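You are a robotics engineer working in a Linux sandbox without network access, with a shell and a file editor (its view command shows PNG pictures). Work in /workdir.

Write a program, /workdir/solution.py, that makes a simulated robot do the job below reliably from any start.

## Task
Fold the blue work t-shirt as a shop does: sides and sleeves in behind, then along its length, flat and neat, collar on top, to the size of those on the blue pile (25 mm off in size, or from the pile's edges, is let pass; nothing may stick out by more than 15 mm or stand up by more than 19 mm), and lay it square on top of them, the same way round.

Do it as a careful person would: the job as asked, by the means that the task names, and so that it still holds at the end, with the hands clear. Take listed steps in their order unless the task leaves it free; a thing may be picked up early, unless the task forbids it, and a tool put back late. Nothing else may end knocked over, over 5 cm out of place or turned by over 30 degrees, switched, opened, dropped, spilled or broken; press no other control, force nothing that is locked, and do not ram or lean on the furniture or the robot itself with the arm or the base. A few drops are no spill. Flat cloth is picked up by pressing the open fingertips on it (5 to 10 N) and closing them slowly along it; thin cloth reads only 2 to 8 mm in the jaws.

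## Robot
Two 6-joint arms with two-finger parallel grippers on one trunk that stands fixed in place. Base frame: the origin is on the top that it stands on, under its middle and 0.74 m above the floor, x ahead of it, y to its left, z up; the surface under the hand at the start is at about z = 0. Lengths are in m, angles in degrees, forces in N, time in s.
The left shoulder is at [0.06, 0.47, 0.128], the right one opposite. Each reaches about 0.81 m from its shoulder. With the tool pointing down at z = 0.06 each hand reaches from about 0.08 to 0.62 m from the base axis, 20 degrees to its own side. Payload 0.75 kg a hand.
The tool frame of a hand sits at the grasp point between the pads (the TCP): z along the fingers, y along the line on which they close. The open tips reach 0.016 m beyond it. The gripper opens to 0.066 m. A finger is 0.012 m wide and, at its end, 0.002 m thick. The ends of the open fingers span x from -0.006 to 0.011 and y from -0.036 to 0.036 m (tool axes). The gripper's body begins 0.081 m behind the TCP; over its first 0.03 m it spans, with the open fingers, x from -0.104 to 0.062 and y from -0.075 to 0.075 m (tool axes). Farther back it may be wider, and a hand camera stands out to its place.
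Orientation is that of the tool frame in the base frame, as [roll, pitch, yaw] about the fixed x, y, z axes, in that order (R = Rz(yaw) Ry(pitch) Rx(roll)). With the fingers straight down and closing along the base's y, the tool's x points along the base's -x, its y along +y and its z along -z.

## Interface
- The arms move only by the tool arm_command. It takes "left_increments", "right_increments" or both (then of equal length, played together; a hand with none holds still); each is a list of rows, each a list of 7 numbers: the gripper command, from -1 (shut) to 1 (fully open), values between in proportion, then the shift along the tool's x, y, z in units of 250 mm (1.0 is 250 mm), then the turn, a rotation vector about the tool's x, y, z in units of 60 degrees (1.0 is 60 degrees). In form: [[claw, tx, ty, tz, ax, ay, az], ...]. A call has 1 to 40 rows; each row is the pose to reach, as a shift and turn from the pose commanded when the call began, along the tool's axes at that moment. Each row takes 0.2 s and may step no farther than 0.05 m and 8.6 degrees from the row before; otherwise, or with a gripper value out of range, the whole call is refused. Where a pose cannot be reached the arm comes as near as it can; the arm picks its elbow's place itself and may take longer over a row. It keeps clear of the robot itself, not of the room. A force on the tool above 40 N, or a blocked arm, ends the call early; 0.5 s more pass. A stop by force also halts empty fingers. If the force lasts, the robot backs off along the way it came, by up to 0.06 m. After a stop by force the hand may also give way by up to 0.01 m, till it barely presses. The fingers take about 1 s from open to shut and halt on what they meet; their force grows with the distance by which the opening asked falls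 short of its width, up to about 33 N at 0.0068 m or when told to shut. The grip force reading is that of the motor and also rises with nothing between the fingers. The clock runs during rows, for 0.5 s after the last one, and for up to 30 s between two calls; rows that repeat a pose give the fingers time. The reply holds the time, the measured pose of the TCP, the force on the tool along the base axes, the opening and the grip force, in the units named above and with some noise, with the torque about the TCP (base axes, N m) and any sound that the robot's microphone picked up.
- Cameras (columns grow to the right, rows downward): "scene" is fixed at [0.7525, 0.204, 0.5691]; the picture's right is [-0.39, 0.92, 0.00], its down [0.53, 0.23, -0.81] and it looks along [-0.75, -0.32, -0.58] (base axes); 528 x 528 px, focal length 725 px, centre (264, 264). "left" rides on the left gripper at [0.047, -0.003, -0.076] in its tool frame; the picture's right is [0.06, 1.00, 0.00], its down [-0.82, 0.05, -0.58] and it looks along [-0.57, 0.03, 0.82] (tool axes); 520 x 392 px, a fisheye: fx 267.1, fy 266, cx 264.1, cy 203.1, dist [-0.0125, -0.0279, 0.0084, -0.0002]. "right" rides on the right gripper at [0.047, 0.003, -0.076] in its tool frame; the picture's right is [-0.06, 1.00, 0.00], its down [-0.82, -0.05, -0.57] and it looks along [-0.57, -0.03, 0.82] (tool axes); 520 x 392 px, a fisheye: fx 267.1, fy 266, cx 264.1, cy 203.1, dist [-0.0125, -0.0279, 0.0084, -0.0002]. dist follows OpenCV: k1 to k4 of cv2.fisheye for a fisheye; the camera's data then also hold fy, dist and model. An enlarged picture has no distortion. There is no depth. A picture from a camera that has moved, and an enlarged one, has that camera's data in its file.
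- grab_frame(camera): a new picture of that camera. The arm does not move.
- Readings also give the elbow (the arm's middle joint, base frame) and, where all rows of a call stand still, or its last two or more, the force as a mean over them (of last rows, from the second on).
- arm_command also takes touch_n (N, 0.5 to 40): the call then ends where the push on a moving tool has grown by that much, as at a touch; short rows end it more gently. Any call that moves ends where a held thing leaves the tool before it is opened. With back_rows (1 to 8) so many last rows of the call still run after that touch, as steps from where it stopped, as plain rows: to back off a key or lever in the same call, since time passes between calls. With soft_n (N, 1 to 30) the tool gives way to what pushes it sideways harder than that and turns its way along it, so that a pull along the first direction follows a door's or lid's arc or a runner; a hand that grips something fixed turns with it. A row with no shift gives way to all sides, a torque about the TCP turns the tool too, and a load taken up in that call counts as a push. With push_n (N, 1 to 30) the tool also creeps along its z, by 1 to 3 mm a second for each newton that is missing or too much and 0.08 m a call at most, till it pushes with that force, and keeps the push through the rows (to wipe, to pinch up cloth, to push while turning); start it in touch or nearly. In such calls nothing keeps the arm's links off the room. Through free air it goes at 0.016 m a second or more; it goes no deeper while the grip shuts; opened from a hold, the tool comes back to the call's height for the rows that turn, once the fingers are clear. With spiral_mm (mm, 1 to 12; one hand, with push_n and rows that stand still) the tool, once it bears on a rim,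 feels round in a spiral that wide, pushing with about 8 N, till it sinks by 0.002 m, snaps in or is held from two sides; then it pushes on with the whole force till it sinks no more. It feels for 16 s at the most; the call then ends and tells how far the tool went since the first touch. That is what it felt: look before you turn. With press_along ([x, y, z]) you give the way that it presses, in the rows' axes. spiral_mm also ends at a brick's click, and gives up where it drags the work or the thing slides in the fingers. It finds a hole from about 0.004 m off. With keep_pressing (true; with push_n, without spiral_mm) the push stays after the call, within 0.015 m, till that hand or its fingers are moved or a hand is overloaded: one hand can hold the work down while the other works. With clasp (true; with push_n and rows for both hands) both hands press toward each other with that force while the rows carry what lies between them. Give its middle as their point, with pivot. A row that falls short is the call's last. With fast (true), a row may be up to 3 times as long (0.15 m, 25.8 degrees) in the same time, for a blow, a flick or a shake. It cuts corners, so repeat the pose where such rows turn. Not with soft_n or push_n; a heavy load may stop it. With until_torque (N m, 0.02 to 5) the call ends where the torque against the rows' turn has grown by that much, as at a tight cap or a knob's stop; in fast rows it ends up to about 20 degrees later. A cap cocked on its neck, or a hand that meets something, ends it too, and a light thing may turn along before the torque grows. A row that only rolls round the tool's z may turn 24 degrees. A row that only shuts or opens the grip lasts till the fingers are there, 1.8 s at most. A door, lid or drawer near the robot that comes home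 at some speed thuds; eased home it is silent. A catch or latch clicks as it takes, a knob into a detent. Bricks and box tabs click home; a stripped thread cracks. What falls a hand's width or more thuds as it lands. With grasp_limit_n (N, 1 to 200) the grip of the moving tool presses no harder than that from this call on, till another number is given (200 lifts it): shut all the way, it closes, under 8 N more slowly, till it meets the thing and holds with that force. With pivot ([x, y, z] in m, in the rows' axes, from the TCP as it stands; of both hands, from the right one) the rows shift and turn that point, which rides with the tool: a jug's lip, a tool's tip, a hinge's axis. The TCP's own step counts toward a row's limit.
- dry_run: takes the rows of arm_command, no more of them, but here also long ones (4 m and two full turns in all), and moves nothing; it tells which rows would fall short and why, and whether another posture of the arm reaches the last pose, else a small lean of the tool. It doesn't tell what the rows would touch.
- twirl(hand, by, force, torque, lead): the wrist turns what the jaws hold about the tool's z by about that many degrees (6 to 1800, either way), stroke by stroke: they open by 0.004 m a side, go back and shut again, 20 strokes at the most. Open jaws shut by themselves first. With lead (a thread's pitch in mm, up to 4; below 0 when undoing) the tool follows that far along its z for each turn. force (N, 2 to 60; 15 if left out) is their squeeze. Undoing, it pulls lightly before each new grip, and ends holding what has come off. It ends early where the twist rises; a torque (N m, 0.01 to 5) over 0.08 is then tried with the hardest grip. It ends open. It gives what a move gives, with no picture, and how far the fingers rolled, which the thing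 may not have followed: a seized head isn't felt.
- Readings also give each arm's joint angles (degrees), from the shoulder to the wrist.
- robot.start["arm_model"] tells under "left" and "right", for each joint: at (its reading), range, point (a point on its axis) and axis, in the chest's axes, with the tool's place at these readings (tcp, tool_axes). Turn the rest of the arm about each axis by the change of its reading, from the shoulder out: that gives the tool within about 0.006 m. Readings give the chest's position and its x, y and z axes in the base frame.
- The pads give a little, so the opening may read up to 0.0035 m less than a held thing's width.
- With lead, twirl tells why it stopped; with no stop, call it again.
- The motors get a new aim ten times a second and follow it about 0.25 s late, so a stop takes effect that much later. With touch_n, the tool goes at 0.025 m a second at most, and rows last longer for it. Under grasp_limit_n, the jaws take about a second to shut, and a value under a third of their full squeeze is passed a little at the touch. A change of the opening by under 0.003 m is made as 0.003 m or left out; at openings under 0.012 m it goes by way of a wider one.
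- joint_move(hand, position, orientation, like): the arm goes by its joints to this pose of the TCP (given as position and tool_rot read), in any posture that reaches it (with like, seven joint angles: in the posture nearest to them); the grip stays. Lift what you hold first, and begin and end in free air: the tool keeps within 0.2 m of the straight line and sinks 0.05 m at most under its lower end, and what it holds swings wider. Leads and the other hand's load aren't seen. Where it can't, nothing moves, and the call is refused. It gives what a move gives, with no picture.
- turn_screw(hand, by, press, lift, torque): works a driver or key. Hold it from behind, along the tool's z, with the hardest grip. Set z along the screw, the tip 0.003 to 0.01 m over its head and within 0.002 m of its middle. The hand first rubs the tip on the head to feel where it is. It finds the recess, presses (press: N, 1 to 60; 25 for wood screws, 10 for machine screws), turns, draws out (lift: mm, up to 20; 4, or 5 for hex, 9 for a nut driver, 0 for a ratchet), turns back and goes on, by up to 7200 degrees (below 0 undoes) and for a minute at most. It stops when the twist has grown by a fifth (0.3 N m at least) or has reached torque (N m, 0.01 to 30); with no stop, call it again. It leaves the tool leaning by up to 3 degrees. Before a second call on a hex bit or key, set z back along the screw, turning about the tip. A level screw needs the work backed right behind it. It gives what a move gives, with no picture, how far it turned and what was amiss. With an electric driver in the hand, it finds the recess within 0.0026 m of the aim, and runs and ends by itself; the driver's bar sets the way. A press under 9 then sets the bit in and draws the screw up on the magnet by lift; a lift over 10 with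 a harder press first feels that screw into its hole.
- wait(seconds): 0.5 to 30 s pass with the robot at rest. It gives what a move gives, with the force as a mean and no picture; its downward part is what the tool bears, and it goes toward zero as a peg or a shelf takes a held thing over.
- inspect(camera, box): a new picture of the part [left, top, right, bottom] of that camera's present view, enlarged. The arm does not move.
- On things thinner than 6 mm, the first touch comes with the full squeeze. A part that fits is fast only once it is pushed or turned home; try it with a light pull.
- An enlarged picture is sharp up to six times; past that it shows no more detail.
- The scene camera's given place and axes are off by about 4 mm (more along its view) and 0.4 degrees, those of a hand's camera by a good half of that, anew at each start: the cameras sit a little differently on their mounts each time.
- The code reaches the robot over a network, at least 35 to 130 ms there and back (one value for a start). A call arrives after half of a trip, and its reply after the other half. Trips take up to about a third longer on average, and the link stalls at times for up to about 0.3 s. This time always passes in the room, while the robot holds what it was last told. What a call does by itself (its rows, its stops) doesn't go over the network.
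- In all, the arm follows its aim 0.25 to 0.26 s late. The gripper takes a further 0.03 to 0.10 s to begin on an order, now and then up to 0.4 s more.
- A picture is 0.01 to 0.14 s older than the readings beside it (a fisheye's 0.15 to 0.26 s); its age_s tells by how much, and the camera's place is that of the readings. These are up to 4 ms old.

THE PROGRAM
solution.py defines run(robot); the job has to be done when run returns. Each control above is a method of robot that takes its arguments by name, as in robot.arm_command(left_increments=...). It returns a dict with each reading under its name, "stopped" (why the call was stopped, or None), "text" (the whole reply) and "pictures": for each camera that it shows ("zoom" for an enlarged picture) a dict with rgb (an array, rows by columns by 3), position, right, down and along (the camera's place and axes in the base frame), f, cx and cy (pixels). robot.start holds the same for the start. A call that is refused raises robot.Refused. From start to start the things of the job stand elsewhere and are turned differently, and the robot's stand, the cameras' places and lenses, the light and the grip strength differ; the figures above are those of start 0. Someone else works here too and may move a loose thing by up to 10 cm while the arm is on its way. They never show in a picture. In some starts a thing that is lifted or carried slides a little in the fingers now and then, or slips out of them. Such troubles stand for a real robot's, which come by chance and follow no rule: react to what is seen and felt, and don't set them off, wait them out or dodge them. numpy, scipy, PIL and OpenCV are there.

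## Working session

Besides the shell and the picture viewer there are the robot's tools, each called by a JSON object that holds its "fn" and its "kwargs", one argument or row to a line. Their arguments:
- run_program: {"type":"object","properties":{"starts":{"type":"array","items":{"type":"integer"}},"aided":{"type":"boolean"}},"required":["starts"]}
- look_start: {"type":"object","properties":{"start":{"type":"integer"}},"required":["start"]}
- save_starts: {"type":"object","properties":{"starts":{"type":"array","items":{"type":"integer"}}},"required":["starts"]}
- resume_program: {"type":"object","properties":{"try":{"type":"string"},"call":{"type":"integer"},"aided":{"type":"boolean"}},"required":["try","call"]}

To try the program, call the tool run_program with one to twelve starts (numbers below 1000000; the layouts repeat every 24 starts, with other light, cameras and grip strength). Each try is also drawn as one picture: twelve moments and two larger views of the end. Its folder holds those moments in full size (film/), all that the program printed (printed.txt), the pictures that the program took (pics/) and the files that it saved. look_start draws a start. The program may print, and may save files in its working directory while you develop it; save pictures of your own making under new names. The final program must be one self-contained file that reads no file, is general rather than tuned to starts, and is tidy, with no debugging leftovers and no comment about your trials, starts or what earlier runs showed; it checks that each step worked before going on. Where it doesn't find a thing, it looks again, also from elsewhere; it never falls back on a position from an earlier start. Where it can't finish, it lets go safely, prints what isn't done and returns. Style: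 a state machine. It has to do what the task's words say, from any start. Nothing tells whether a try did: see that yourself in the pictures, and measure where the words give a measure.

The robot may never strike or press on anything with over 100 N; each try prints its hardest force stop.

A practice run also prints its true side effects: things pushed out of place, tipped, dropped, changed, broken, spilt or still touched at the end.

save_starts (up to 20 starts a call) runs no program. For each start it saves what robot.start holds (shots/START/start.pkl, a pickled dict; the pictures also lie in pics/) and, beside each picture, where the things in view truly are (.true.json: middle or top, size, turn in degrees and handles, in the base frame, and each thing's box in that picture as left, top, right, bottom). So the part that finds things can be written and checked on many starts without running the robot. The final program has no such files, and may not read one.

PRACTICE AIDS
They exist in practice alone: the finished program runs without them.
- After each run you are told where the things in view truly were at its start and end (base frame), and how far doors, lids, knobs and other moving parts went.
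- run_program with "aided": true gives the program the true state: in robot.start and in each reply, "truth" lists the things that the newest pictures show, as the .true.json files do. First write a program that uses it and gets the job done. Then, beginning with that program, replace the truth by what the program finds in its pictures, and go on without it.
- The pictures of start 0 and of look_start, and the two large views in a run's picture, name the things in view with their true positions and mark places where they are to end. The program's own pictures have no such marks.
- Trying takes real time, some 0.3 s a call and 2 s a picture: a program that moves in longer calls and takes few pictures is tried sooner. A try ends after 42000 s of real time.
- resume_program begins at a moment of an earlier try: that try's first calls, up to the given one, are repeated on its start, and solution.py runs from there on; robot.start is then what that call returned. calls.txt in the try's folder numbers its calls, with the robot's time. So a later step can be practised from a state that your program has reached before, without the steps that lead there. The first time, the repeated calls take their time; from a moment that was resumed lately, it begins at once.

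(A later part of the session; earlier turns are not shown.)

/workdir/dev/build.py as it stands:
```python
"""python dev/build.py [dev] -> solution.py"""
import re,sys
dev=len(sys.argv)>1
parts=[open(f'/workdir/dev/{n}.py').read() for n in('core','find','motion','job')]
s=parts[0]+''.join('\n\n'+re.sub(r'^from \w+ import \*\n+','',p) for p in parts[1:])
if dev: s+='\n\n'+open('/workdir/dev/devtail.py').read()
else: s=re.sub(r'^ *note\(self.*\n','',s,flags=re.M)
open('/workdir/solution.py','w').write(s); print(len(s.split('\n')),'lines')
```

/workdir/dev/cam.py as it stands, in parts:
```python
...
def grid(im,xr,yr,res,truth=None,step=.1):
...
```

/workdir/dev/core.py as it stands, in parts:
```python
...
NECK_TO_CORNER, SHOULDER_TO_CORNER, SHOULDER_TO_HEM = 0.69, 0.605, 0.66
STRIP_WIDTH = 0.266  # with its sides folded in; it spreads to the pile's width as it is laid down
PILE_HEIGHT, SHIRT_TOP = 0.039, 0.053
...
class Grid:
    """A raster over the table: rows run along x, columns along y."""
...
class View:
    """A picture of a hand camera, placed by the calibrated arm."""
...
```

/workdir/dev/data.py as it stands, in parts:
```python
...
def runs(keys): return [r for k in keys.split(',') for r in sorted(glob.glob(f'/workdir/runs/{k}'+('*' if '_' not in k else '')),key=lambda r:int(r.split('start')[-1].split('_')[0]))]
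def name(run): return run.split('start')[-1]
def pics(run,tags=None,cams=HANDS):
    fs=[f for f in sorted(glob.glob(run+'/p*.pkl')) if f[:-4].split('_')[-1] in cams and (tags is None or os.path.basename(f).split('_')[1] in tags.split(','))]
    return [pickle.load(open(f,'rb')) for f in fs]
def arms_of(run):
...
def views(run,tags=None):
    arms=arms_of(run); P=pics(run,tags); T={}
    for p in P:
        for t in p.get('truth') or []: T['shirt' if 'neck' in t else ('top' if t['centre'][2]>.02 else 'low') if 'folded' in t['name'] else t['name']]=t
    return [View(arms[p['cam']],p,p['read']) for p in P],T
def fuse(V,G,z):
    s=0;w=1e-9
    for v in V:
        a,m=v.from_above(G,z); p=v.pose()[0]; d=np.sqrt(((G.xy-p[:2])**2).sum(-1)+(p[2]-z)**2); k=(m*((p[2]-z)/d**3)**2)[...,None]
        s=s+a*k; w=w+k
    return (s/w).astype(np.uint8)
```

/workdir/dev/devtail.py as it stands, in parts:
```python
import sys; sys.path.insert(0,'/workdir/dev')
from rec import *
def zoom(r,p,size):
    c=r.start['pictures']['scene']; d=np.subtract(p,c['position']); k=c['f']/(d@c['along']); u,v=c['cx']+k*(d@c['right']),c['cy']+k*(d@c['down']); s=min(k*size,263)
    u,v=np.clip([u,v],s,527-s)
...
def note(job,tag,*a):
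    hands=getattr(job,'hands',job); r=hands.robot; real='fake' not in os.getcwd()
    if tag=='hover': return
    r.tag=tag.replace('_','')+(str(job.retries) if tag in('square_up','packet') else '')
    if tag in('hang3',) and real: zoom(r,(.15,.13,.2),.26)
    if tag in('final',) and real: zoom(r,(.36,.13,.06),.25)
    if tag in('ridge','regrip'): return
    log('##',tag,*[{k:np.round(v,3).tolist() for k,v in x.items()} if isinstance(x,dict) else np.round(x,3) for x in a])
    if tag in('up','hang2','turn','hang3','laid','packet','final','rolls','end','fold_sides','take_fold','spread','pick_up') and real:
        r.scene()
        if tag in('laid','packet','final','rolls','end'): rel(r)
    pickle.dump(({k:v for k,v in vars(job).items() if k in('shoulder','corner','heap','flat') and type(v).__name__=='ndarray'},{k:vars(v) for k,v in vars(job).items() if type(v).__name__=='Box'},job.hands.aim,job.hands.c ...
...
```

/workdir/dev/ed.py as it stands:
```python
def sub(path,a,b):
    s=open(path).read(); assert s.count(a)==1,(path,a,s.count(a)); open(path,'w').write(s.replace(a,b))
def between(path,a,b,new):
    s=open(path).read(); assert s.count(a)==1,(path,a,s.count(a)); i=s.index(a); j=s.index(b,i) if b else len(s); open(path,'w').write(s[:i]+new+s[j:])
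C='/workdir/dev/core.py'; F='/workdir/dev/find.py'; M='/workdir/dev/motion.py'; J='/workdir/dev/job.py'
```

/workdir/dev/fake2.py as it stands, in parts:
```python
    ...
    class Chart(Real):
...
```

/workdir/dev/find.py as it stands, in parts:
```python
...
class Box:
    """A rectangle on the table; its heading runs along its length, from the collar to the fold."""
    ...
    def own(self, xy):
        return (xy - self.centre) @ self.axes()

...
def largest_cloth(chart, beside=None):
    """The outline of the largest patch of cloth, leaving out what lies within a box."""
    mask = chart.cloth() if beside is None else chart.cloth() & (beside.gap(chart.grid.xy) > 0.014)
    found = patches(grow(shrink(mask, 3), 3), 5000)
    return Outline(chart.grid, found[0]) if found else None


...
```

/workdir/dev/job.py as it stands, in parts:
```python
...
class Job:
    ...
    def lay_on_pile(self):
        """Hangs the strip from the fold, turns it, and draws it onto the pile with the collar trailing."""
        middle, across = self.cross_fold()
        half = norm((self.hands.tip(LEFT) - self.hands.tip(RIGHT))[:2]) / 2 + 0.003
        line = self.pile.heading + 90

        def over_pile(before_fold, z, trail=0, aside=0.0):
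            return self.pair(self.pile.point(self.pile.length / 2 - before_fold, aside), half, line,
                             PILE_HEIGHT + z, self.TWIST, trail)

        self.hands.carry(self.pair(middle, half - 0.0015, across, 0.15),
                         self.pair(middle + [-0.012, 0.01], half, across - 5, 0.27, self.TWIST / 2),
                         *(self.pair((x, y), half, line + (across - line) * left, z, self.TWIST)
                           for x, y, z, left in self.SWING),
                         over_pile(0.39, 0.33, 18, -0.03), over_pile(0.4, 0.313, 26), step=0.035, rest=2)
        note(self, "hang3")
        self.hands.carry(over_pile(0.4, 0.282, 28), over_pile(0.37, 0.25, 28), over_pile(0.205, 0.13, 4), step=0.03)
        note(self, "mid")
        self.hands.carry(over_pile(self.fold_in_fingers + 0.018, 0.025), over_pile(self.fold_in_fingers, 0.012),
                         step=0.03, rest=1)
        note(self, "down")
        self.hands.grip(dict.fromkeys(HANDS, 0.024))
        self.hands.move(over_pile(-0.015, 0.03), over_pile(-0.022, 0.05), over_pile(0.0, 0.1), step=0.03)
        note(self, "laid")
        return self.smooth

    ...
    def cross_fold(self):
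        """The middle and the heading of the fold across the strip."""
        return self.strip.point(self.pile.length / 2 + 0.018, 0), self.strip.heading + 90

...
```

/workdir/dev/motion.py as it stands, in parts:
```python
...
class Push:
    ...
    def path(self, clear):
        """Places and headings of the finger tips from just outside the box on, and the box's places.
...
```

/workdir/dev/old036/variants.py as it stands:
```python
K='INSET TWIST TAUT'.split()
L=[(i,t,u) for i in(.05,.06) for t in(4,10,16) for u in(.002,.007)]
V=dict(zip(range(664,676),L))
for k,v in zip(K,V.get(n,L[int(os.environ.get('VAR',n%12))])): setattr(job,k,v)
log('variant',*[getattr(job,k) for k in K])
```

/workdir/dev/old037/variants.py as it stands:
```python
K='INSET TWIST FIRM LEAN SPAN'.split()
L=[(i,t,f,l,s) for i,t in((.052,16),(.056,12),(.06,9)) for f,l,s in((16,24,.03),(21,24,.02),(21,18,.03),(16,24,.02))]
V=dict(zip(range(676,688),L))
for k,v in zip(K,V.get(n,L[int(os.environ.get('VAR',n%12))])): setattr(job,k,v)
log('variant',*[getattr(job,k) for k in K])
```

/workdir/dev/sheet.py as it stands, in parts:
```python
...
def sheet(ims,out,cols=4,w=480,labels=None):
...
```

```bash
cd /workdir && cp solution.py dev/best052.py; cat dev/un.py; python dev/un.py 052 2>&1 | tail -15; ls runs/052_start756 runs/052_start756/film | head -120
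```

```text
"""python dev/un.py 039 : turn an unaided run's pictures into p*.pkl (tags g0,g1,.. by looking group) with calibration"""
import sys,json; sys.path.insert(0,'/workdir/dev')
from data import *
from multiprocessing import Pool
def mount(h):
    c=ST['pictures'][h]; A=Rotation.from_euler('xyz',ST[h+'_tool_rot'],degrees=True).as_matrix()
    return A.T@np.subtract(c['position'],ST[h+'_position']),A.T@np.array([c['right'],c['down'],c['along']]).T
def convert(run):
    if os.path.exists(run+'/cal.pk'): return
    arms={h:Arm(h,ST) for h in HANDS}; P=[]; g=0; last=None
    for f in sorted(glob.glob(run+'/pics/*t.json')):
        k,h=os.path.basename(f)[:-5].split('_'); k=int(k)
        if k==0: continue
        p=json.load(open(f)); p['rgb']=cv2.imread(f[:-4]+'png')[...,::-1].copy(); t,R=mount(h)
        A=np.array([p['right'],p['down'],p['along']]).T@R.T; q=arms[h].inverse(np.array(p['position'])-A@t,A)
        if last and k-last>3: g+=1
        last=k; p.update(cam=h,n=k,g=g,truth=None,read={h+'_joint angles':np.insert(q,2,0),h+'_gripper_width':.066}); P.append(p)
    V=[View(arms[p['cam']],p,p['read']) for p in P[:20]]; balance_colours(V); n=Calibration(list(arms.values()),V).solve()
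    for i,p in enumerate(P): pickle.dump(p,open(f"{run}/p{i:03d}_{'survey' if i<20 else 'g%d'%p['g']}_{p['cam']}.pkl",'wb'))
    pickle.dump({h:(a.offsets,a.mount) for h,a in arms.items()},open(run+'/cal.pk','wb'))
    print(name(run),n,arms[LEFT].offsets.round(1),[(g,[p['n'] for p in P if p['g']==g][0],sum(p['g']==g for p in P)) for g in range(1,g+1)],flush=True)
if __name__=='__main__':
    cv2.setNumThreads(1)
    for r in runs(sys.argv[1]): convert(r)
    for r in runs(sys.argv[1]):
        G={}
        for f in sorted(glob.glob(r+'/p*.pkl'))[20:]:
            p=pickle.load(open(f,'rb')); G.setdefault(p['g'],[]).append((p['n'],f))
        g=sorted(G); gaps={b:G[b][0][0]-G[a][-1][0] for a,b in zip(g,g[1:])}; tags={}
        if gaps and max(gaps.values())>20:
            c=max(gaps,key=gaps.get); tags={c:'check',c-1:'turn',c-2:'up'}
            if gaps.get(c-2,99)<12: tags[c-3]='pleat'
            if g[-1]>c: tags[g[-1]]='end'
        for k in g:
            for n,f in G[k]:
                a=os.path.basename(f).split('_'); os.rename(f,f"{r}/{a[0]}_{tags.get(k,'g%d'%k)}_{a[2]}")
        print(name(r),tags)
765 372 [-0.5 -0.3  0.   2.6 -1.5 -4.2] [(1, 46, 2), (2, 55, 2), (3, 64, 4), (4, 84, 6), (5, 106, 6), (6, 145, 3), (7, 175, 3), (8, 186, 2), (9, 194, 2)]
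766 996 [-1.1 -0.2 -0.2  2.7  2.7 -2.9] [(1, 46, 1), (2, 53, 2), (3, 62, 3), (4, 80, 5), (5, 102, 5), (6, 141, 3), (7, 153, 3), (8, 183, 3), (9, 194, 2), (10, 202, 2)]
767 407 [-0.1 -0.   0.2  0.7 -0.6 -0.4] [(1, 41, 2), (2, 51, 3), (3, 66, 2), (4, 75, 4), (5, 95, 5), (6, 116, 5), (7, 154, 3), (8, 183, 3), (9, 194, 1)]
756 {6: 'check', 5: 'turn', 4: 'up', 9: 'end'}
757 {6: 'check', 5: 'turn', 4: 'up', 9: 'end'}
758 {8: 'check', 7: 'turn', 6: 'up', 5: 'pleat', 12: 'end'}
759 {5: 'check', 4: 'turn', 3: 'up', 9: 'end'}
760 {7: 'check', 6: 'turn', 5: 'up', 4: 'pleat', 10: 'end'}
761 {6: 'check', 5: 'turn', 4: 'up', 8: 'end'}
762 {5: 'check', 4: 'turn', 3: 'up', 9: 'end'}
763 {7: 'check', 6: 'turn', 5: 'up', 4: 'pleat', 10: 'end'}
764 {6: 'check', 5: 'turn', 4: 'up', 9: 'end'}
765 {6: 'check', 5: 'turn', 4: 'up', 9: 'end'}
766 {6: 'check', 5: 'turn', 4: 'up', 10: 'end'}
767 {7: 'check', 6: 'turn', 5: 'up', 9: 'end'}
runs/052_start756:
cal.pk
calls.txt
film
film.png
p000_survey_left.pkl
p001_survey_right.pkl
p002_survey_left.pkl
p003_survey_right.pkl
p004_survey_left.pkl
p005_survey_right.pkl
p006_survey_left.pkl
p007_survey_right.pkl
p008_survey_left.pkl
p009_survey_right.pkl
p010_survey_left.pkl
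p011_survey_right.pkl
p012_survey_left.pkl
p013_survey_right.pkl
p014_survey_left.pkl
p015_survey_right.pkl
p016_survey_left.pkl
p017_survey_right.pkl
p018_survey_left.pkl
p019_survey_right.pkl
p020_g1_left.pkl
p021_g1_left.pkl
p022_g2_left.pkl
p023_g2_left.pkl
p024_g3_left.pkl
p025_g3_left.pkl
p026_g3_left.pkl
p027_g3_left.pkl
p028_g3_left.pkl
p029_up_left.pkl
p030_up_right.pkl
p031_up_left.pkl
p032_up_right.pkl
p033_up_left.pkl
p034_turn_right.pkl
p035_turn_left.pkl
p036_turn_right.pkl
p037_turn_left.pkl
p038_turn_right.pkl
p039_check_left.pkl
p040_check_left.pkl
p041_check_left.pkl
p042_g7_left.pkl
p043_g7_left.pkl
p044_g7_left.pkl
p045_g8_left.pkl
p046_g8_left.pkl
p047_end_left.pkl
p048_end_left.pkl
pics
printed.txt
solution.py

runs/052_start756/film:
00_0s.png
01_20s.png
02_56s.png
03_72s.png
04_88s.png
05_106s.png
06_139s.png
07_167s.png
08_195s.png
09_232s.png
10_272s.png
11_315s.png
```

```bash
cd /workdir && cat > dev/uf.py <<'E'
"""python dev/uf.py NNN [ortho|big|scene]: final state of unaided runs"""
import sys; sys.path.insert(0,'/workdir/dev')
from data import *
mode=sys.argv[2] if len(sys.argv)>2 else 'ortho'; ims=[];L=[]
def final_views(run):
    arms=arms_of(run); P=pics(run); G={}
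    for p in P[20:]: G.setdefault(p['g'],[]).append(p)
    g=sorted(G); gaps={b:G[b][0]['n']-G[a][-1]['n'] for a,b in zip(g,g[1:])}; c=max(gaps,key=gaps.get)
    k=[b for b in gaps if b>c and gaps[b]>22]
    return [View(arms[p['cam']],p,p['read']) for p in G[k[0] if k else c]]
if __name__=='__main__':
  for run in runs(sys.argv[1]):
    if mode=='ortho':
        r=[.14,.62,-.1,.34]; w=450; res=(r[3]-r[2])/w
        ims.append(cam.grid(np.clip(fuse(final_views(run),Grid(r[:2],r[2:4],res),.05)*1.3,0,255).astype(np.uint8),r[:2],r[2:4],res,[]))
    elif mode=='scene':
        w=480; ims.append(cv2.imread(sorted(glob.glob(run+'/film/*.png'))[-1])[...,::-1].copy())
    L.append(name(run))
  sheet(ims,'/workdir/viz/s.png',4,w,L)
E
python dev/uf.py 052
```

```text
(no output)
```

View /workdir/viz/s.png

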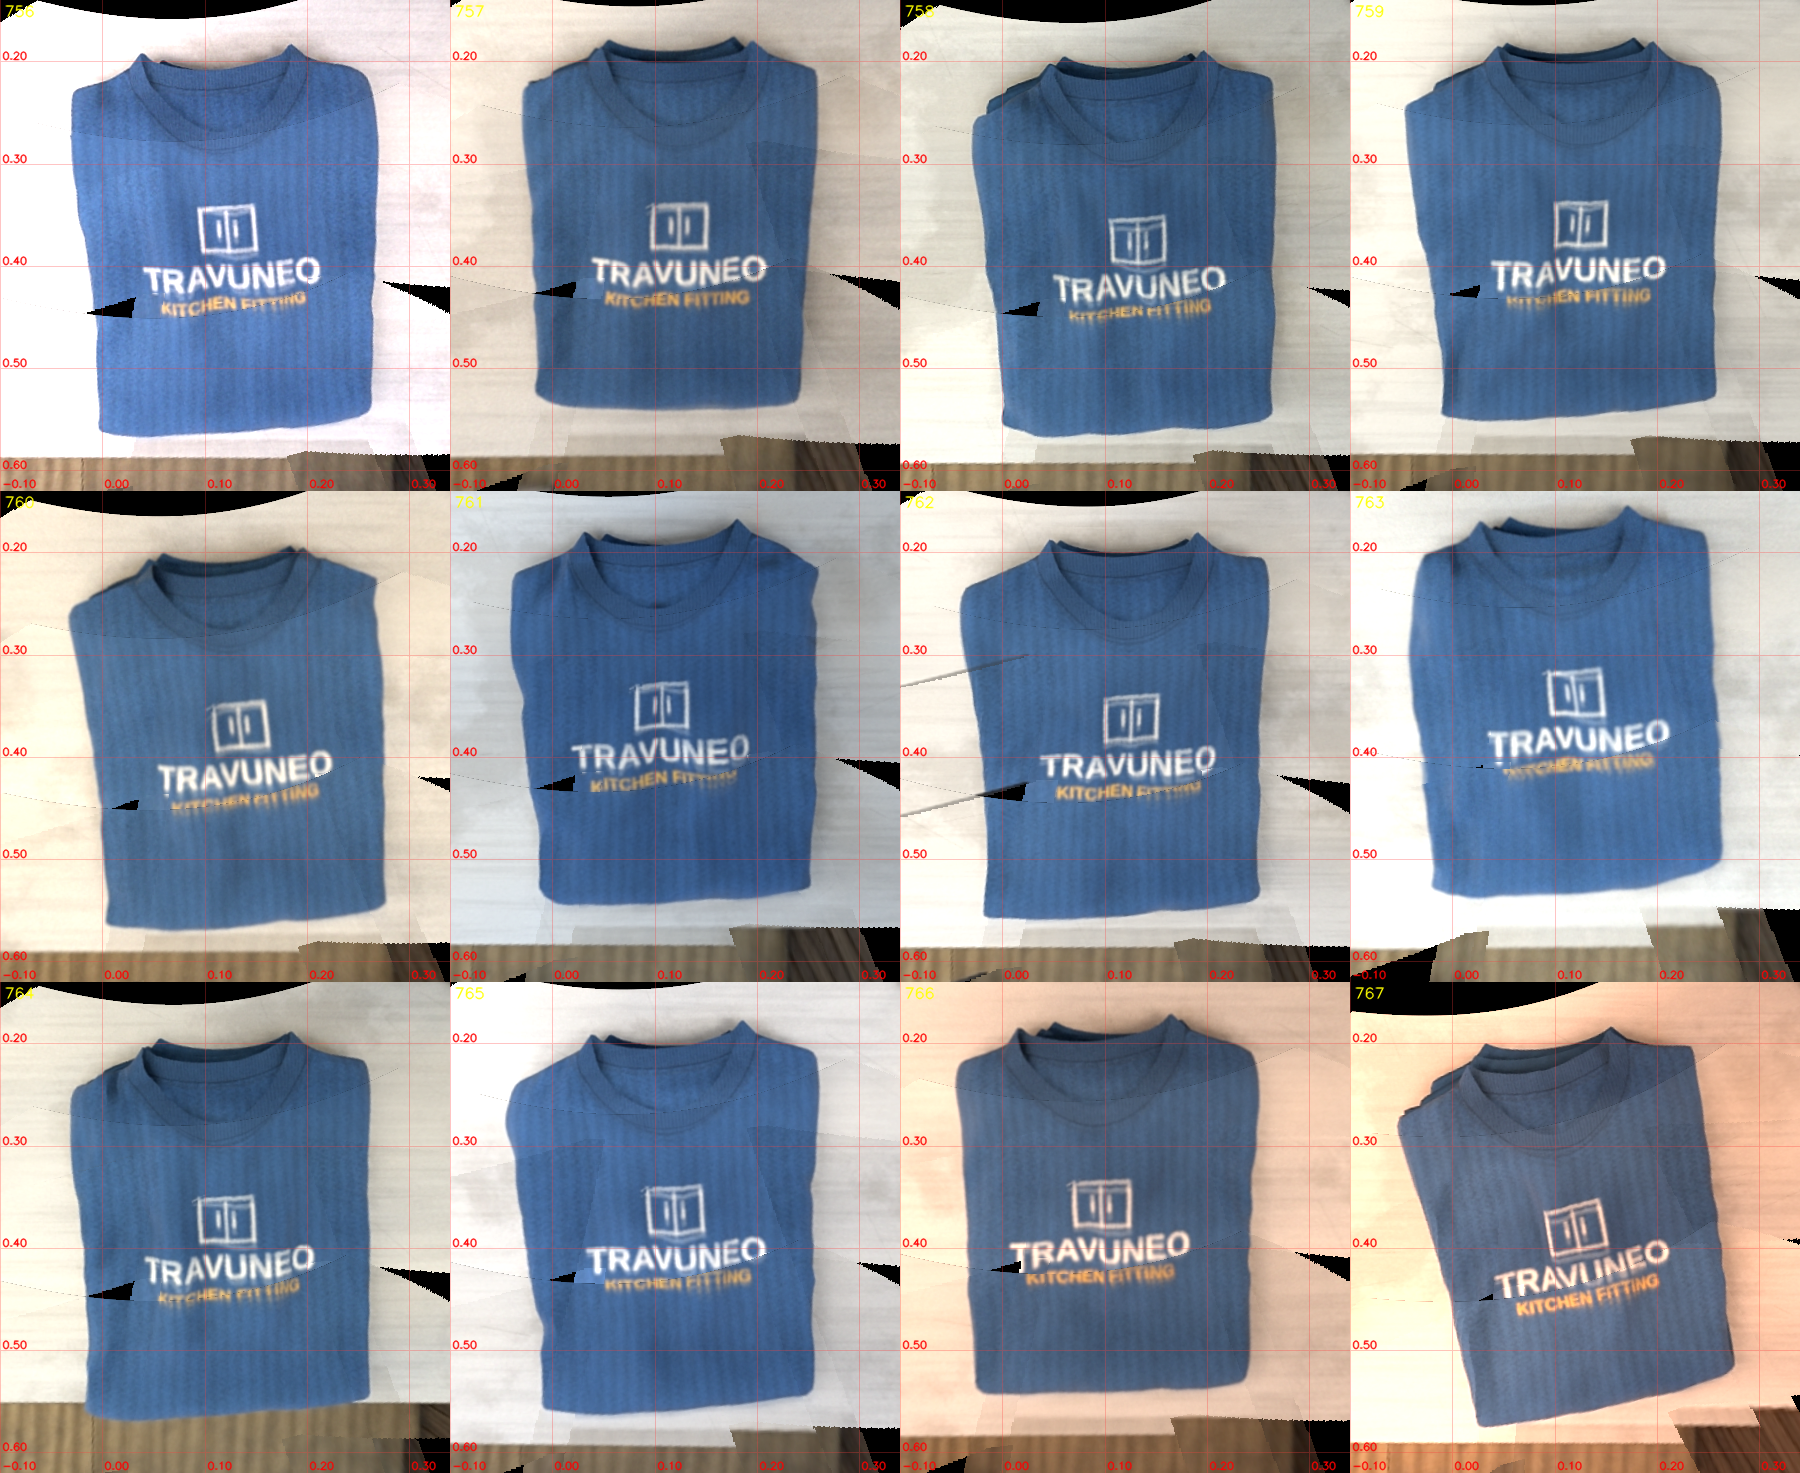

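View /workdir/runs/052_start759/film.png

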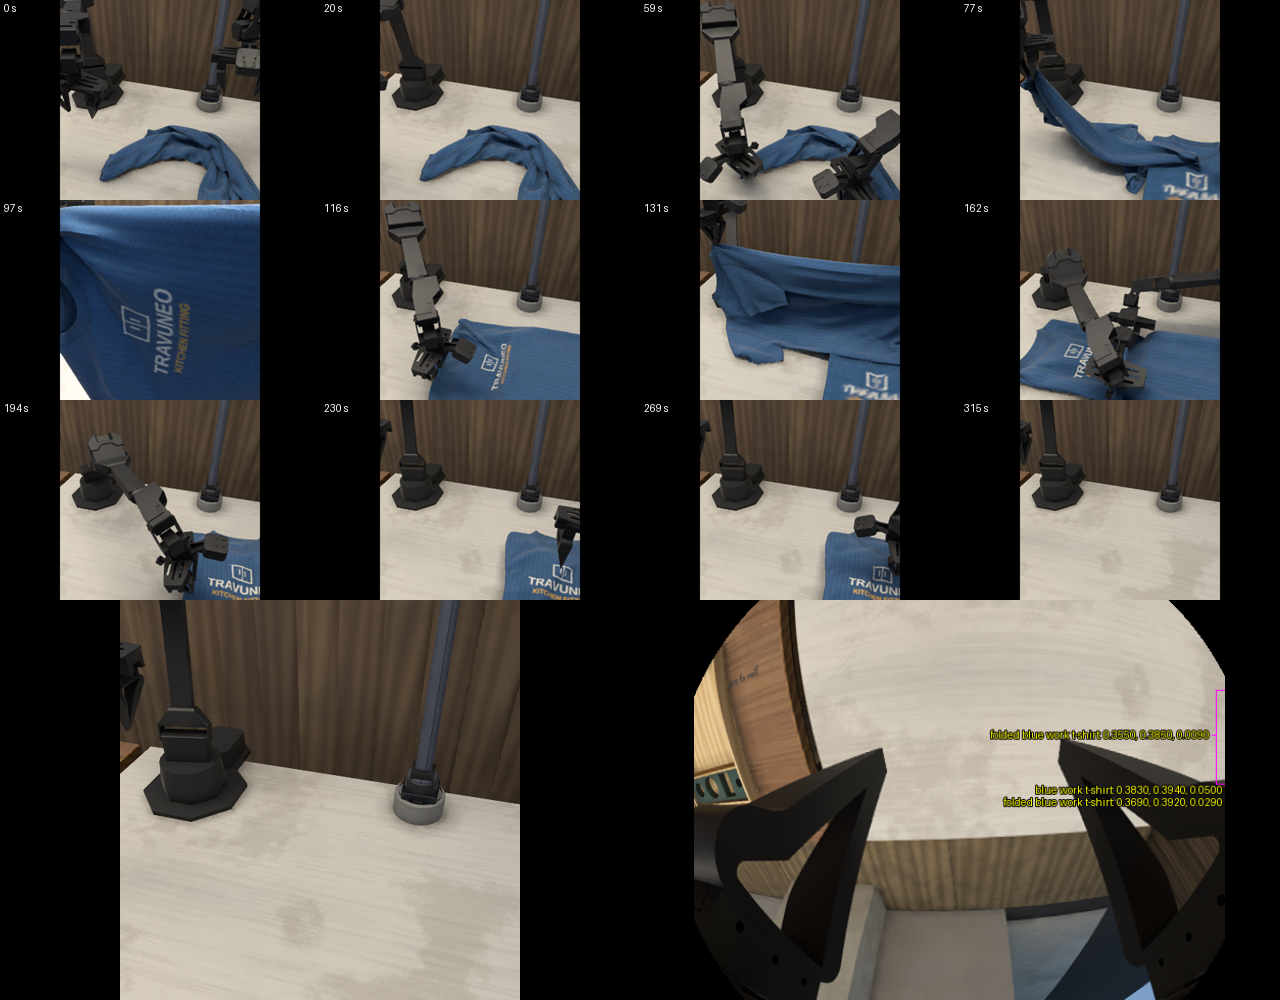

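```bash
cd /workdir && cat > /tmp/a.py <<'E'
import sys; sys.path.insert(0,'/workdir/dev')
from data import *
ims=[];L=[]
for s in (744,747,749):
    run=f'/workdir/runs/051_start{s}'
    V,T=views(run,'survey'); 
    if 'top' not in T: continue
    c=T['top']['centre']; r=[c[0]-.23,c[0]+.23,c[1]-.2,c[1]+.2]; res=.4/560
    ims.append(cam.grid(np.clip(fuse(V,Grid(r[:2],r[2:4],res),.033)*1.3,0,255).astype(np.uint8),r[:2],r[2:4],res,[T['top']])); L.append(f'{s} survey')
    if s==744: print(T['top'])
for s in (744,747,749):
    run=f'/workdir/runs/051_start{s}'
    V,T=views(run,'checkfold'); c=T['top']['centre']; r=[c[0]-.23,c[0]+.23,c[1]-.2,c[1]+.2]; res=.4/560
    ims.append(cam.grid(np.clip(fuse(V,Grid(r[:2],r[2:4],res),.046)*1.3,0,255).astype(np.uint8),r[:2],r[2:4],res,[T['top'],T['shirt']])); L.append(f'{s} final'); print(T['shirt'])
sheet(ims,'/workdir/viz/s.png',3,560,L)
E
python /tmp/a.py
```

```text
{'name': 'folded blue work t-shirt', 'centre': [0.388, 0.42, 0.029], 'size': [0.286, 0.372, 0.02], 'yaw': 89.0, 'tilt': 0, 'foot_top_z': [0.02, 0.039]}
{'name': 'blue work t-shirt', 'centre': [0.383, 0.119, 0.05], 'corners': [[0.542, -0.016, 0.051], [0.538, 0.252, 0.052], [0.214, 0.261, 0.039], [0.241, -0.041, 0.025]], 'top_z': 0.07, 'own_corners': [[0.239, 0.068, 0.047], [0.238, 0.146, 0.048], [0.29, 0.141, 0.052], [0.286, 0.13, 0.061]], 'lies_open': 0.29, 'neck': [0.207, 0.118, 0.041]}
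{'name': 'blue work t-shirt', 'centre': [0.377, 0.109, 0.05], 'corners': [[0.536, -0.016, 0.06], [0.528, 0.245, 0.054], [0.219, 0.249, 0.049], [0.231, -0.039, 0.048]], 'top_z': 0.07, 'own_corners': [[0.224, 0.016, 0.045], [0.224, 0.141, 0.051], [0.293, 0.124, 0.05], [0.283, 0.119, 0.056]], 'lies_open': 0.28, 'neck': [0.207, 0.117, 0.041]}
{'name': 'blue work t-shirt', 'centre': [0.382, 0.115, 0.05], 'corners': [[0.555, -0.001, 0.049], [0.53, 0.256, 0.048], [0.198, 0.25, 0.052], [0.229, -0.03, 0.046]], 'top_z': 0.069, 'own_corners': [[0.252, 0.045, 0.048], [0.227, 0.161, 0.044], [0.284, 0.129, 0.044], [0.3, 0.071, 0.046]], 'lies_open': 0.28, 'neck': [0.202, 0.114, 0.041]}
```

View /workdir/viz/s.png

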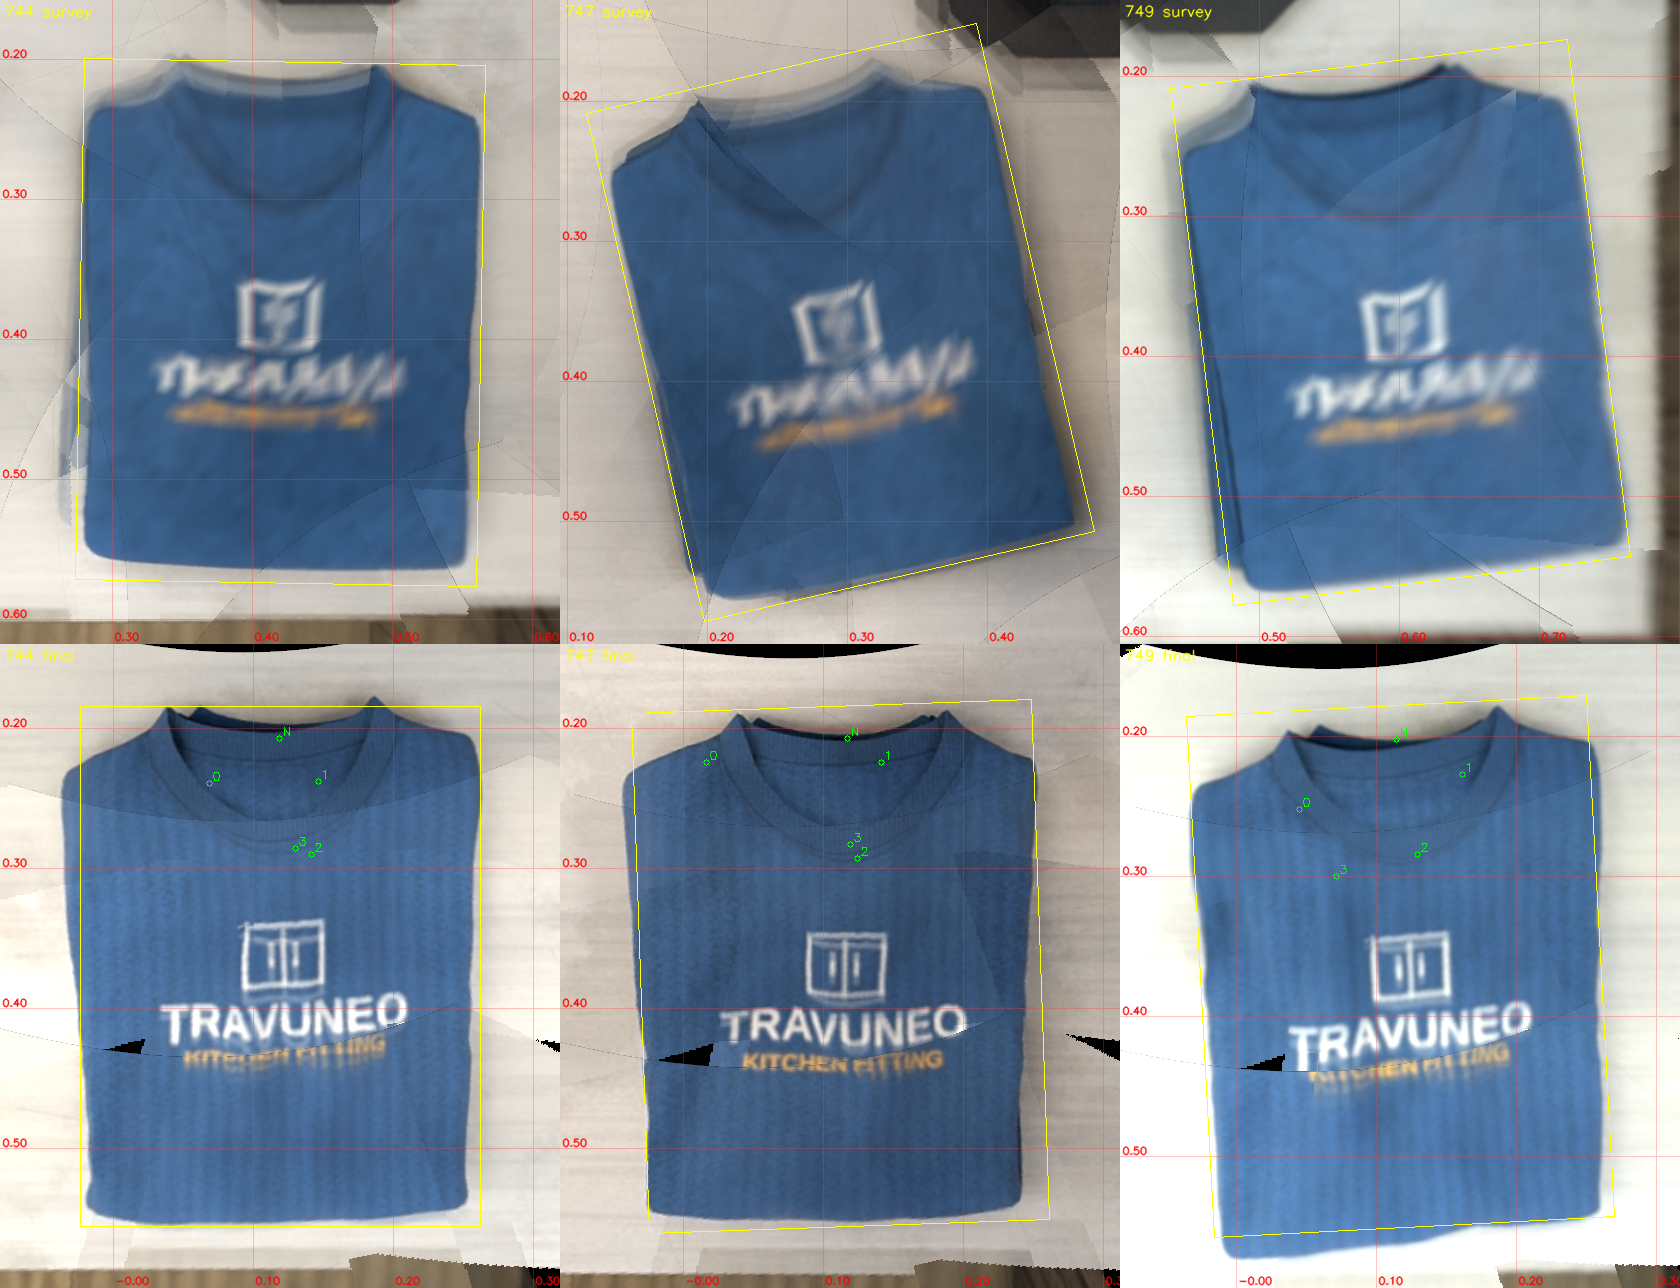

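```bash
cd /workdir && cat > dev/wd.py <<'E'
"""python dev/wd.py runs: strip and packet widths"""
import sys,re; sys.path.insert(0,'/workdir/dev')
from data import *
from multiprocessing import Pool
def groups(run):
    arms=arms_of(run); P=pics(run); mk=lambda ps:[View(arms[p['cam']],p,p['read']) for p in ps]
    if os.path.exists(run+'/log.txt'):
        f=lambda t:mk(pics(run,t))
        return f('turn'),f('squareup0')[:3],f('checkfold')[:3]
    G={}
    for p in P[20:]: G.setdefault(p['g'],[]).append(p)
    g=sorted(G); gaps={b:G[b][0]['n']-G[a][-1]['n'] for a,b in zip(g,g[1:])}; c=max(gaps,key=gaps.get); k=[b for b in gaps if b>c and gaps[b]>22]
    return mk(G[c-1]),mk(G[c]),mk(G[k[0]]) if k else []
def prof(V):
    if not V: return [np.nan]*5
    o=largest_cloth(Chart(V,.045)); (c,(a,b),ang)=cv2.minAreaRect((o.cells*1000).astype(np.float32)); ang=(ang+45)%90-45
    for _ in range(2):
        B=Box(np.array(c)/1000,ang,0,0); own=B.own(o.cells); hi=own[:,0].max(); xs=hi-np.arange(.03,.31,.01)
        e=np.array([[f(own[np.abs(own[:,0]-x)<.004,1]) for f in(np.min,np.max)] for x in xs]); ang+=np.degrees(np.polyfit(xs,e.mean(1),1)[0])
    w=(e[:,1]-e[:,0])*1e3
    return [w[:4].mean(),w[8:12].mean(),w[16:20].mean(),w[22:].max(),np.ptp(own[:,0])*1e3]
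def one(run):
    S,A,B=groups(run)
    if not A: return None
    o=largest_cloth(Chart(S,.008)); top=o.cells[:,1].min(); s=[np.ptp(o.cells[np.abs(o.cells[:,1]-top-d)<.004,0])*1e3 for d in(.07,.2,.36)]
    return name(run),np.r_[s,prof(A),prof(B)]
if __name__=='__main__':
  cv2.setNumThreads(1)
  print('        strip sh mid fold | laid fold . . shoulder len | final')
  for k in sys.argv[1].split(','):
    with Pool(8) as p: R=[r for r in p.map(one,runs(k)) if r]
    for n,v in R+[('mean',np.nanmean([r[1] for r in R],0)),('sd',np.nanstd([r[1] for r in R],0))]:
        print('%5s %3s'%(n,'L%d'%(int(n)%24) if n.isdigit() else ''),('%4.0f'*3+' |'+'%4.0f'*5+' |'+'%4.0f'*5)%tuple(v))
E
python dev/wd.py 040,044,051,052 2>/dev/null
```

```text
        strip sh mid fold | laid fold . . shoulder len | final
  712 L16  256 256 266 | 271 288 289 296 365 | nan nan nan nan nan
  713 L17  268 264 274 | 268 276 287 306 368 | nan nan nan nan nan
  714 L18  268 264 272 | 272 284 296 312 369 | nan nan nan nan nan
  715 L19  262 274 282 | 281 285 304 320 368 | nan nan nan nan nan
  716 L20  266 258 258 | 265 275 290 300 378 | nan nan nan nan nan
  717 L21  258 254 250 | 264 284 296 307 388 | nan nan nan nan nan
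  719 L23  262 262 268 | 263 277 285 291 372 | nan nan nan nan nan
  720  L0  262 262 264 | 267 281 292 309 379 | nan nan nan nan nan
  722  L2  258 256 268 | 273 280 296 304 370 | nan nan nan nan nan
  724  L4  256 260 260 | 280 282 289 297 369 | nan nan nan nan nan
  725  L5  248 252 260 | 222 280 285 300 374 | nan nan nan nan nan
  727  L7  248 244 256 | 220 270 279 295 358 | nan nan nan nan nan
 mean      259 259 265 | 262 280 291 303 371 | nan nan nan nan nan
   sd        6   7   8 |  19   5   6   8   7 | nan nan nan nan nan
  728  L8  264 264 274 | 277 283 288 288 369 | nan nan nan nan nan
  729  L9  262 256 254 | 260 269 279 295 389 | nan nan nan nan nan
  730 L10  262 256 256 | 271 277 280 290 374 | nan nan nan nan nan
  731 L11  266 270 274 | 280 279 282 298 371 | nan nan nan nan nan
  732 L12  260 250 254 | 264 268 281 299 376 | nan nan nan nan nan
  733 L13  266 256 264 | 267 270 277 292 365 | nan nan nan nan nan
  734 L14  246 248 256 | 265 266 275 287 374 | nan nan nan nan nan
  735 L15  266 246 262 | 264 269 289 298 369 | nan nan nan nan nan
  736 L16  254 258 272 | 273 274 279 284 372 | nan nan nan nan nan
  737 L17  262 258 262 | 271 275 281 282 368 | nan nan nan nan nan
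  738 L18  254 254 262 | 262 271 285 300 369 | nan nan nan nan nan
  739 L19  262 258 260 | 271 275 279 289 366 | nan nan nan nan nan
 mean      260 256 263 | 269 273 281 292 372 | nan nan nan nan nan
   sd        6   6   7 |   6   5   4   6   6 | nan nan nan nan nan
  740 L20  268 262 266 | 272 277 285 286 378 | 273 278 285 286 379
  741 L21  258 252 258 | 262 273 283 295 379 | 263 273 286 295 378
  742 L22  266 274 270 | 270 267 286 298 378 | 272 270 287 302 384
  744  L0  262 258 260 | 266 275 286 294 371 | 266 276 287 296 368
  745  L1  262 254 260 | 265 271 285 293 368 | 262 270 286 300 368
  746  L2  256 256 270 | 274 273 283 292 368 | 274 273 283 290 368
  747  L3  240 246 258 | 267 269 281 286 363 | 264 270 280 292 361
  748  L4  262 254 260 | 263 278 285 294 379 | 266 279 289 296 375
  749  L5  264 262 272 | 273 274 286 295 378 | 270 275 279 290 383
  750  L6  266 260 272 | 274 270 280 285 372 | 274 272 279 285 372
  751  L7  252 258 262 | 265 271 283 299 377 | 266 274 284 299 377
 mean      260 258 264 | 268 273 284 293 374 | 268 274 284 294 374
   sd        8   7   5 |   4   3   2   5   5 |   4   3   3   5   7
  756 L12  268 256 258 | 270 275 288 302 375 | 270 274 290 303 376
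  757 L13  262 256 258 | 260 268 278 288 362 | 260 266 276 290 365
  758 L14  262 258 264 | 268 274 286 297 372 | 266 275 287 299 371
  759 L15  266 268 276 | 271 277 289 307 369 | 268 277 297 311 368
  760 L16  254 256 270 | 274 277 290 301 368 | 274 279 291 301 370
  761 L17  266 262 256 | 266 282 290 301 370 | 268 282 291 301 370
  762 L18  254 252 266 | 269 272 281 303 370 | 268 271 281 304 373
  763 L19  274 278 282 | 283 289 296 299 373 | 285 290 298 301 372
  764 L20  264 266 272 | 278 280 286 294 373 | 277 280 285 294 374
  765 L21  264 254 258 | 267 277 288 307 375 | 268 277 288 307 375
  766 L22  274 262 258 | 271 276 282 294 364 | 271 276 283 298 367
  767 L23  248 246 248 | 263 272 283 300 370 | 263 272 283 299 371
 mean      263 260 264 | 270 277 286 299 370 | 270 277 287 301 371
   sd        8   8   9 |   6   5   5   5   4 |   6   6   6   5   3
```

```bash
cd /workdir && diff dev/best040.py solution.py | grep -nE "TWIST|HALF_GRIP|STRIP|over_pile|pinch\(|strokes =|pats" | cut -c1-200; cat dev/variants.py | head -40; cat dev/rec.py; sed -n '/## take_fold/,/## smooth/p' runs/051_start744/log.txt | cut -c1-170; grep -n "" runs/052_start759/calls.txt | sed -n 75,125p | cut -c1-150
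```

```text
154:>     def pat(self, pats, floor):
155:>         self.stroke([(spots, spots) for spots in pats], floor, 12)
207:<         pats = [spots(end, side, -side / 3), spots(end, side / 3, -side)]
208:<         pats += [spots(end - back, side, -side) for back in (0.26, 0.17, 0.08)]
209:<         strokes = [[spots(end - back, half, -half, 4) for half in (0.068, 0.083)] for back in (0.09, 0.17, 0.25)]
210:<         self.hands.stroke([(pat, pat) for pat in pats] + strokes, PILE_HEIGHT + 0.014)
213:>         pats = [self.on_shirt(end, left, 2 * side / 3) for left in (side / 3, -side / 3)]
214:>         pats += [self.on_shirt(end - back, 0, side) for back in (0.26, 0.17, 0.08)]
215:>         strokes = [[self.on_shirt(end - back, 0, half, 4) for half in (0.068, 0.083)] for back in (0.09, 0.17, 0.25)]
216:>         self.hands.pat(pats, SHIRT_TOP)
log('variant none')
"""dev-only recorder around the robot: logs calls, saves pictures with truth"""
import pickle,time,numpy as np,os
np.set_printoptions(precision=3,suppress=True,linewidth=200)
def log(*a):
    with open('log.txt','a') as f: print(*a,file=f)
def START(): return int(os.getcwd().split('start')[-1].split('_')[0])
class Rec:
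    def __init__(s,robot):
        s._r=robot; s.start=robot.start; s.Refused=robot.Refused; s.n=0; s.k=0; s.t0=time.time(); s.last=robot.start; s.truth={}; s.tag=''; s.hist=[]; s.hands=None
        s._note(robot.start)
    def _note(s,r):
        for t in r.get('truth') or []:
            s.truth['shirt' if 'neck' in t else ('top' if t['centre'][2]>.02 else 'low') if 'folded' in t['name'] else t['name']]=t
    def __getattr__(s,name):
        def call(**k):
            r=getattr(s._r,name)(**k); s.n+=1; s._note(r)
            if 'left_position' in r: s.last=r
            rd={k_:v for k_,v in s.last.items() if k_ not in('pictures','truth','arm_model')}
            if name=='arm_command':
                s.hist.append((s.n,s.tag,rd)); pickle.dump(s.hist,open('hist.pkl','wb'))
                log(f"[{s.n} t={r['time_s']} real={time.time()-s.t0:.0f}] {s.tag}",*[f"{h[0].upper()}{np.array(r[h+'_position'])} F{np.round(r[h+'_wrist_force']).astype(int)} w{r[h+'_gripper_width']:.4f}" for h in('left','right') if h+'_increments' in k],r['stopped'] or '')
                extra=[l for l in r['text'].split('\n') if 'reach' in l or not l.startswith(('time_s','left','right','chest')) and l.strip()]
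                if extra: log('     text:',' | '.join(extra)[:300])
            if name in('grab_frame','inspect'):
                p=dict(next(iter(r['pictures'].values()))); p.update(cam=k['camera'],read=rd,truth=r.get('truth'),n=s.n)
                if s.hands is not None: p['cal']={h:(a.offsets,a.mount) for h,a in s.hands.arm.items()}
                s.k+=1; pickle.dump(p,open(f"p{s.k:03d}_{s.tag}_{k['camera']}.pkl",'wb'))
            return r
        return call
    def scene(s,tag=None):
        if tag: s.tag=tag
        s.grab_frame(camera='scene'); t=s.truth.get('shirt')
        if t: log('   truth',s.tag,'own',t['own_corners'],'N',t['neck'],'open',t['lies_open'],'top',t['top_z'],'corners',t['corners'])
## take_fold
   truth takefold own [[0.393, 0.219, 0.041], [0.297, 0.219, 0.041], [0.376, -0.293, 0.001], [0.285, -0.319, 0.005]] N [0.341, -0.444, 0.002] open 0.52 top 0.066 corners 
## strip {'centre': [0.336, -0.287], 'heading': 91.141, 'length': 0.351, 'width': 0.264} {'centre': [0.369, 0.117], 'heading': 0.158, 'length': 0.351, 'width': 0.277} [ 0
[116 t=185.8 real=1509] strip L[ 0.242 -0.096  0.183] F[-3 18 -6] w0.0660 R[ 0.42  -0.095  0.184] F[-14  -9  -4] w0.0660 
[117 t=187.2 real=1511] strip L[ 0.262 -0.099  0.058] F[ 1 -2  3] w0.0660 R[ 0.398 -0.087  0.052] F[4 3 2] w0.0660 
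[118 t=188.4 real=1529] strip L[ 0.265 -0.106  0.026] F[  0 -10  14] w0.0660 R[ 0.403 -0.089  0.025] F[4 3 8] w0.0660 
[119 t=189.2 real=1543] strip L[ 0.265 -0.107  0.027] F[-2 -8 19] w0.0660 R[ 0.403 -0.089  0.024] F[ 4  4 20] w0.0660 
[120 t=190.0 real=1559] strip L[ 0.265 -0.107  0.027] F[-1 -7 20] w0.0660 R[ 0.403 -0.088  0.024] F[ 4  3 20] w0.0660 
[121 t=190.8 real=1574] strip L[ 0.266 -0.108  0.027] F[-1 -2 19] w0.0660 R[ 0.403 -0.088  0.024] F[ 4  3 20] w0.0660 
[122 t=193.4 real=1629] strip L[ 0.27  -0.108  0.026] F[-1  9 16] w0.0065 R[ 0.407 -0.088  0.024] F[-6 -6 16] w0.0067 
[123 t=195.2 real=1677] strip L[ 0.265 -0.097  0.075] F[ 2 -1 -5] w0.0060 R[ 0.4   -0.092  0.077] F[ 2  2 -4] w0.0060 
## lifted
## lay_on_pile
[124 t=201.8 real=1819] layonpile L[0.159 0.187 0.365] F[ 3 -8  4] w0.0060 R[0.151 0.045 0.373] F[-4 -9 -8] w0.0057 
## hang3
   truth hang3 own [[0.172, 0.084, 0.05], [0.164, 0.143, 0.05], [0.153, 0.138, 0.112], [0.125, 0.129, 0.108]] N [0.125, 0.117, 0.026] open 0.06 top 0.375 corners [[0.149,
[127 t=204.8 real=1881] hang3 L[0.339 0.189 0.187] F[ 0 -2  2] w0.0057 R[0.338 0.047 0.194] F[-4 -4  0] w0.0057 
## mid
[128 t=207.3 real=1946] mid L[0.523 0.183 0.067] F[-12   5   2] w0.0060 R[0.521 0.052 0.077] F[-13 -10   3] w0.0060 
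## down
[129 t=208.2 real=1970] down L[0.524 0.186 0.067] F[-8  3  1] w0.0240 R[0.528 0.047 0.075] F[-12 -10   2] w0.0240 
[130 t=209.9 real=2007] down L[0.547 0.189 0.141] F[13 -5  0] w0.0240 R[0.541 0.045 0.135] F[ 8  7 -3] w0.0240 
## laid
   truth laid own [[0.24, 0.068, 0.048], [0.238, 0.146, 0.048], [0.29, 0.14, 0.056], [0.286, 0.13, 0.066]] N [0.207, 0.119, 0.041] open 0.28 top 0.077 corners [[0.543, -0
   REL laid slab [0.37, 0.119, 0.029] 90.0 low [0.354, 0.128, 0.009] 89.0 N (-163,0) M (14,0) own (-130,-50) (-132,26) (-80,21) (-84,11) quad (173,-133) (170,131) (-157,1
## smooth
75:75 134.6 s arm_command
76:76 137.1 s arm_command
77:77 138.3 s arm_command
78:78 140.4 s arm_command
79:79 140.6 s grab_frame
80:80 140.7 s grab_frame
81:81 142.3 s arm_command
82:82 142.4 s grab_frame
83:83 142.5 s grab_frame
84:84 144.6 s arm_command
85:85 144.7 s grab_frame
86:86 150.7 s arm_command
87:87 152.2 s arm_command
88:88 153.7 s arm_command
89:89 154.5 s arm_command
90:90 155.3 s arm_command
91:91 156.1 s arm_command
92:92 161.8 s arm_command
93:93 163.4 s arm_command
94:94 169.9 s arm_command
95:95 172.7 s arm_command
96:96 175.2 s arm_command
97:97 177.0 s arm_command
98:98 178.7 s arm_command
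99:99 180.3 s arm_command
100:100 182.9 s arm_command
101:101 186.2 s arm_command
102:102 188.8 s arm_command
103:103 191.4 s arm_command
104:104 193.6 s arm_command
105:105 195.2 s arm_command
106:106 197.8 s arm_command
107:107 200.0 s arm_command
108:108 202.2 s arm_command
109:109 203.4 s arm_command
110:110 206.2 s arm_command
111:111 209.5 s arm_command
112:112 209.6 s grab_frame
113:113 211.0 s arm_command
114:114 211.1 s grab_frame
115:115 212.5 s arm_command
116:116 212.6 s grab_frame
117:117 215.7 s arm_command
118:118 217.4 s arm_command
119:119 219.6 s arm_command
120:120 221.0 s arm_command
121:121 223.8 s arm_command
122:122 227.0 s arm_command
123:123 227.1 s grab_frame
124:124 228.5 s arm_command
125:125 228.6 s grab_frame
```

```bash
cd /workdir && python - <<'E'
import sys; sys.path.insert(0,'dev')
from ed import *
sub(J,"over_pile(0.4, 0.313, 26), step=0.035, rest=2)","over_pile(0.4, 0.313, 26), step=0.035, rest=8)")
sub(J,"self.pile.length / 2 + 0.018, 0), self.strip.heading","self.pile.length / 2 + 0.02, 0), self.strip.heading")
sub(C,"STRIP_WIDTH = 0.266","STRIP_WIDTH = 0.264")
D='/workdir/dev/devtail.py'
sub(D,"if tag in('hang3',) and real:","if tag in('hang3',) and real and not LIGHT:")
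sub(D,"'spread','pick_up') and real:","'spread','pick_up') and real and not (LIGHT and tag in('up','hang2','turn','hang3','spread')):")
sub(D,"from rec import *\n","from rec import *\nLIGHT=True\n")
E
python dev/build.py dev && timeout 550 python dev/fake2.py 3 2>&1 | tail -3 | cut -c1-200
```

```text
1569 lines
The shirt measures 349 x 278 mm; its edges lie up to 15 mm and its print 0 mm from the pile's.
Done.
== 3 time 305.6 calls 139 looks 59 pushes 2
```

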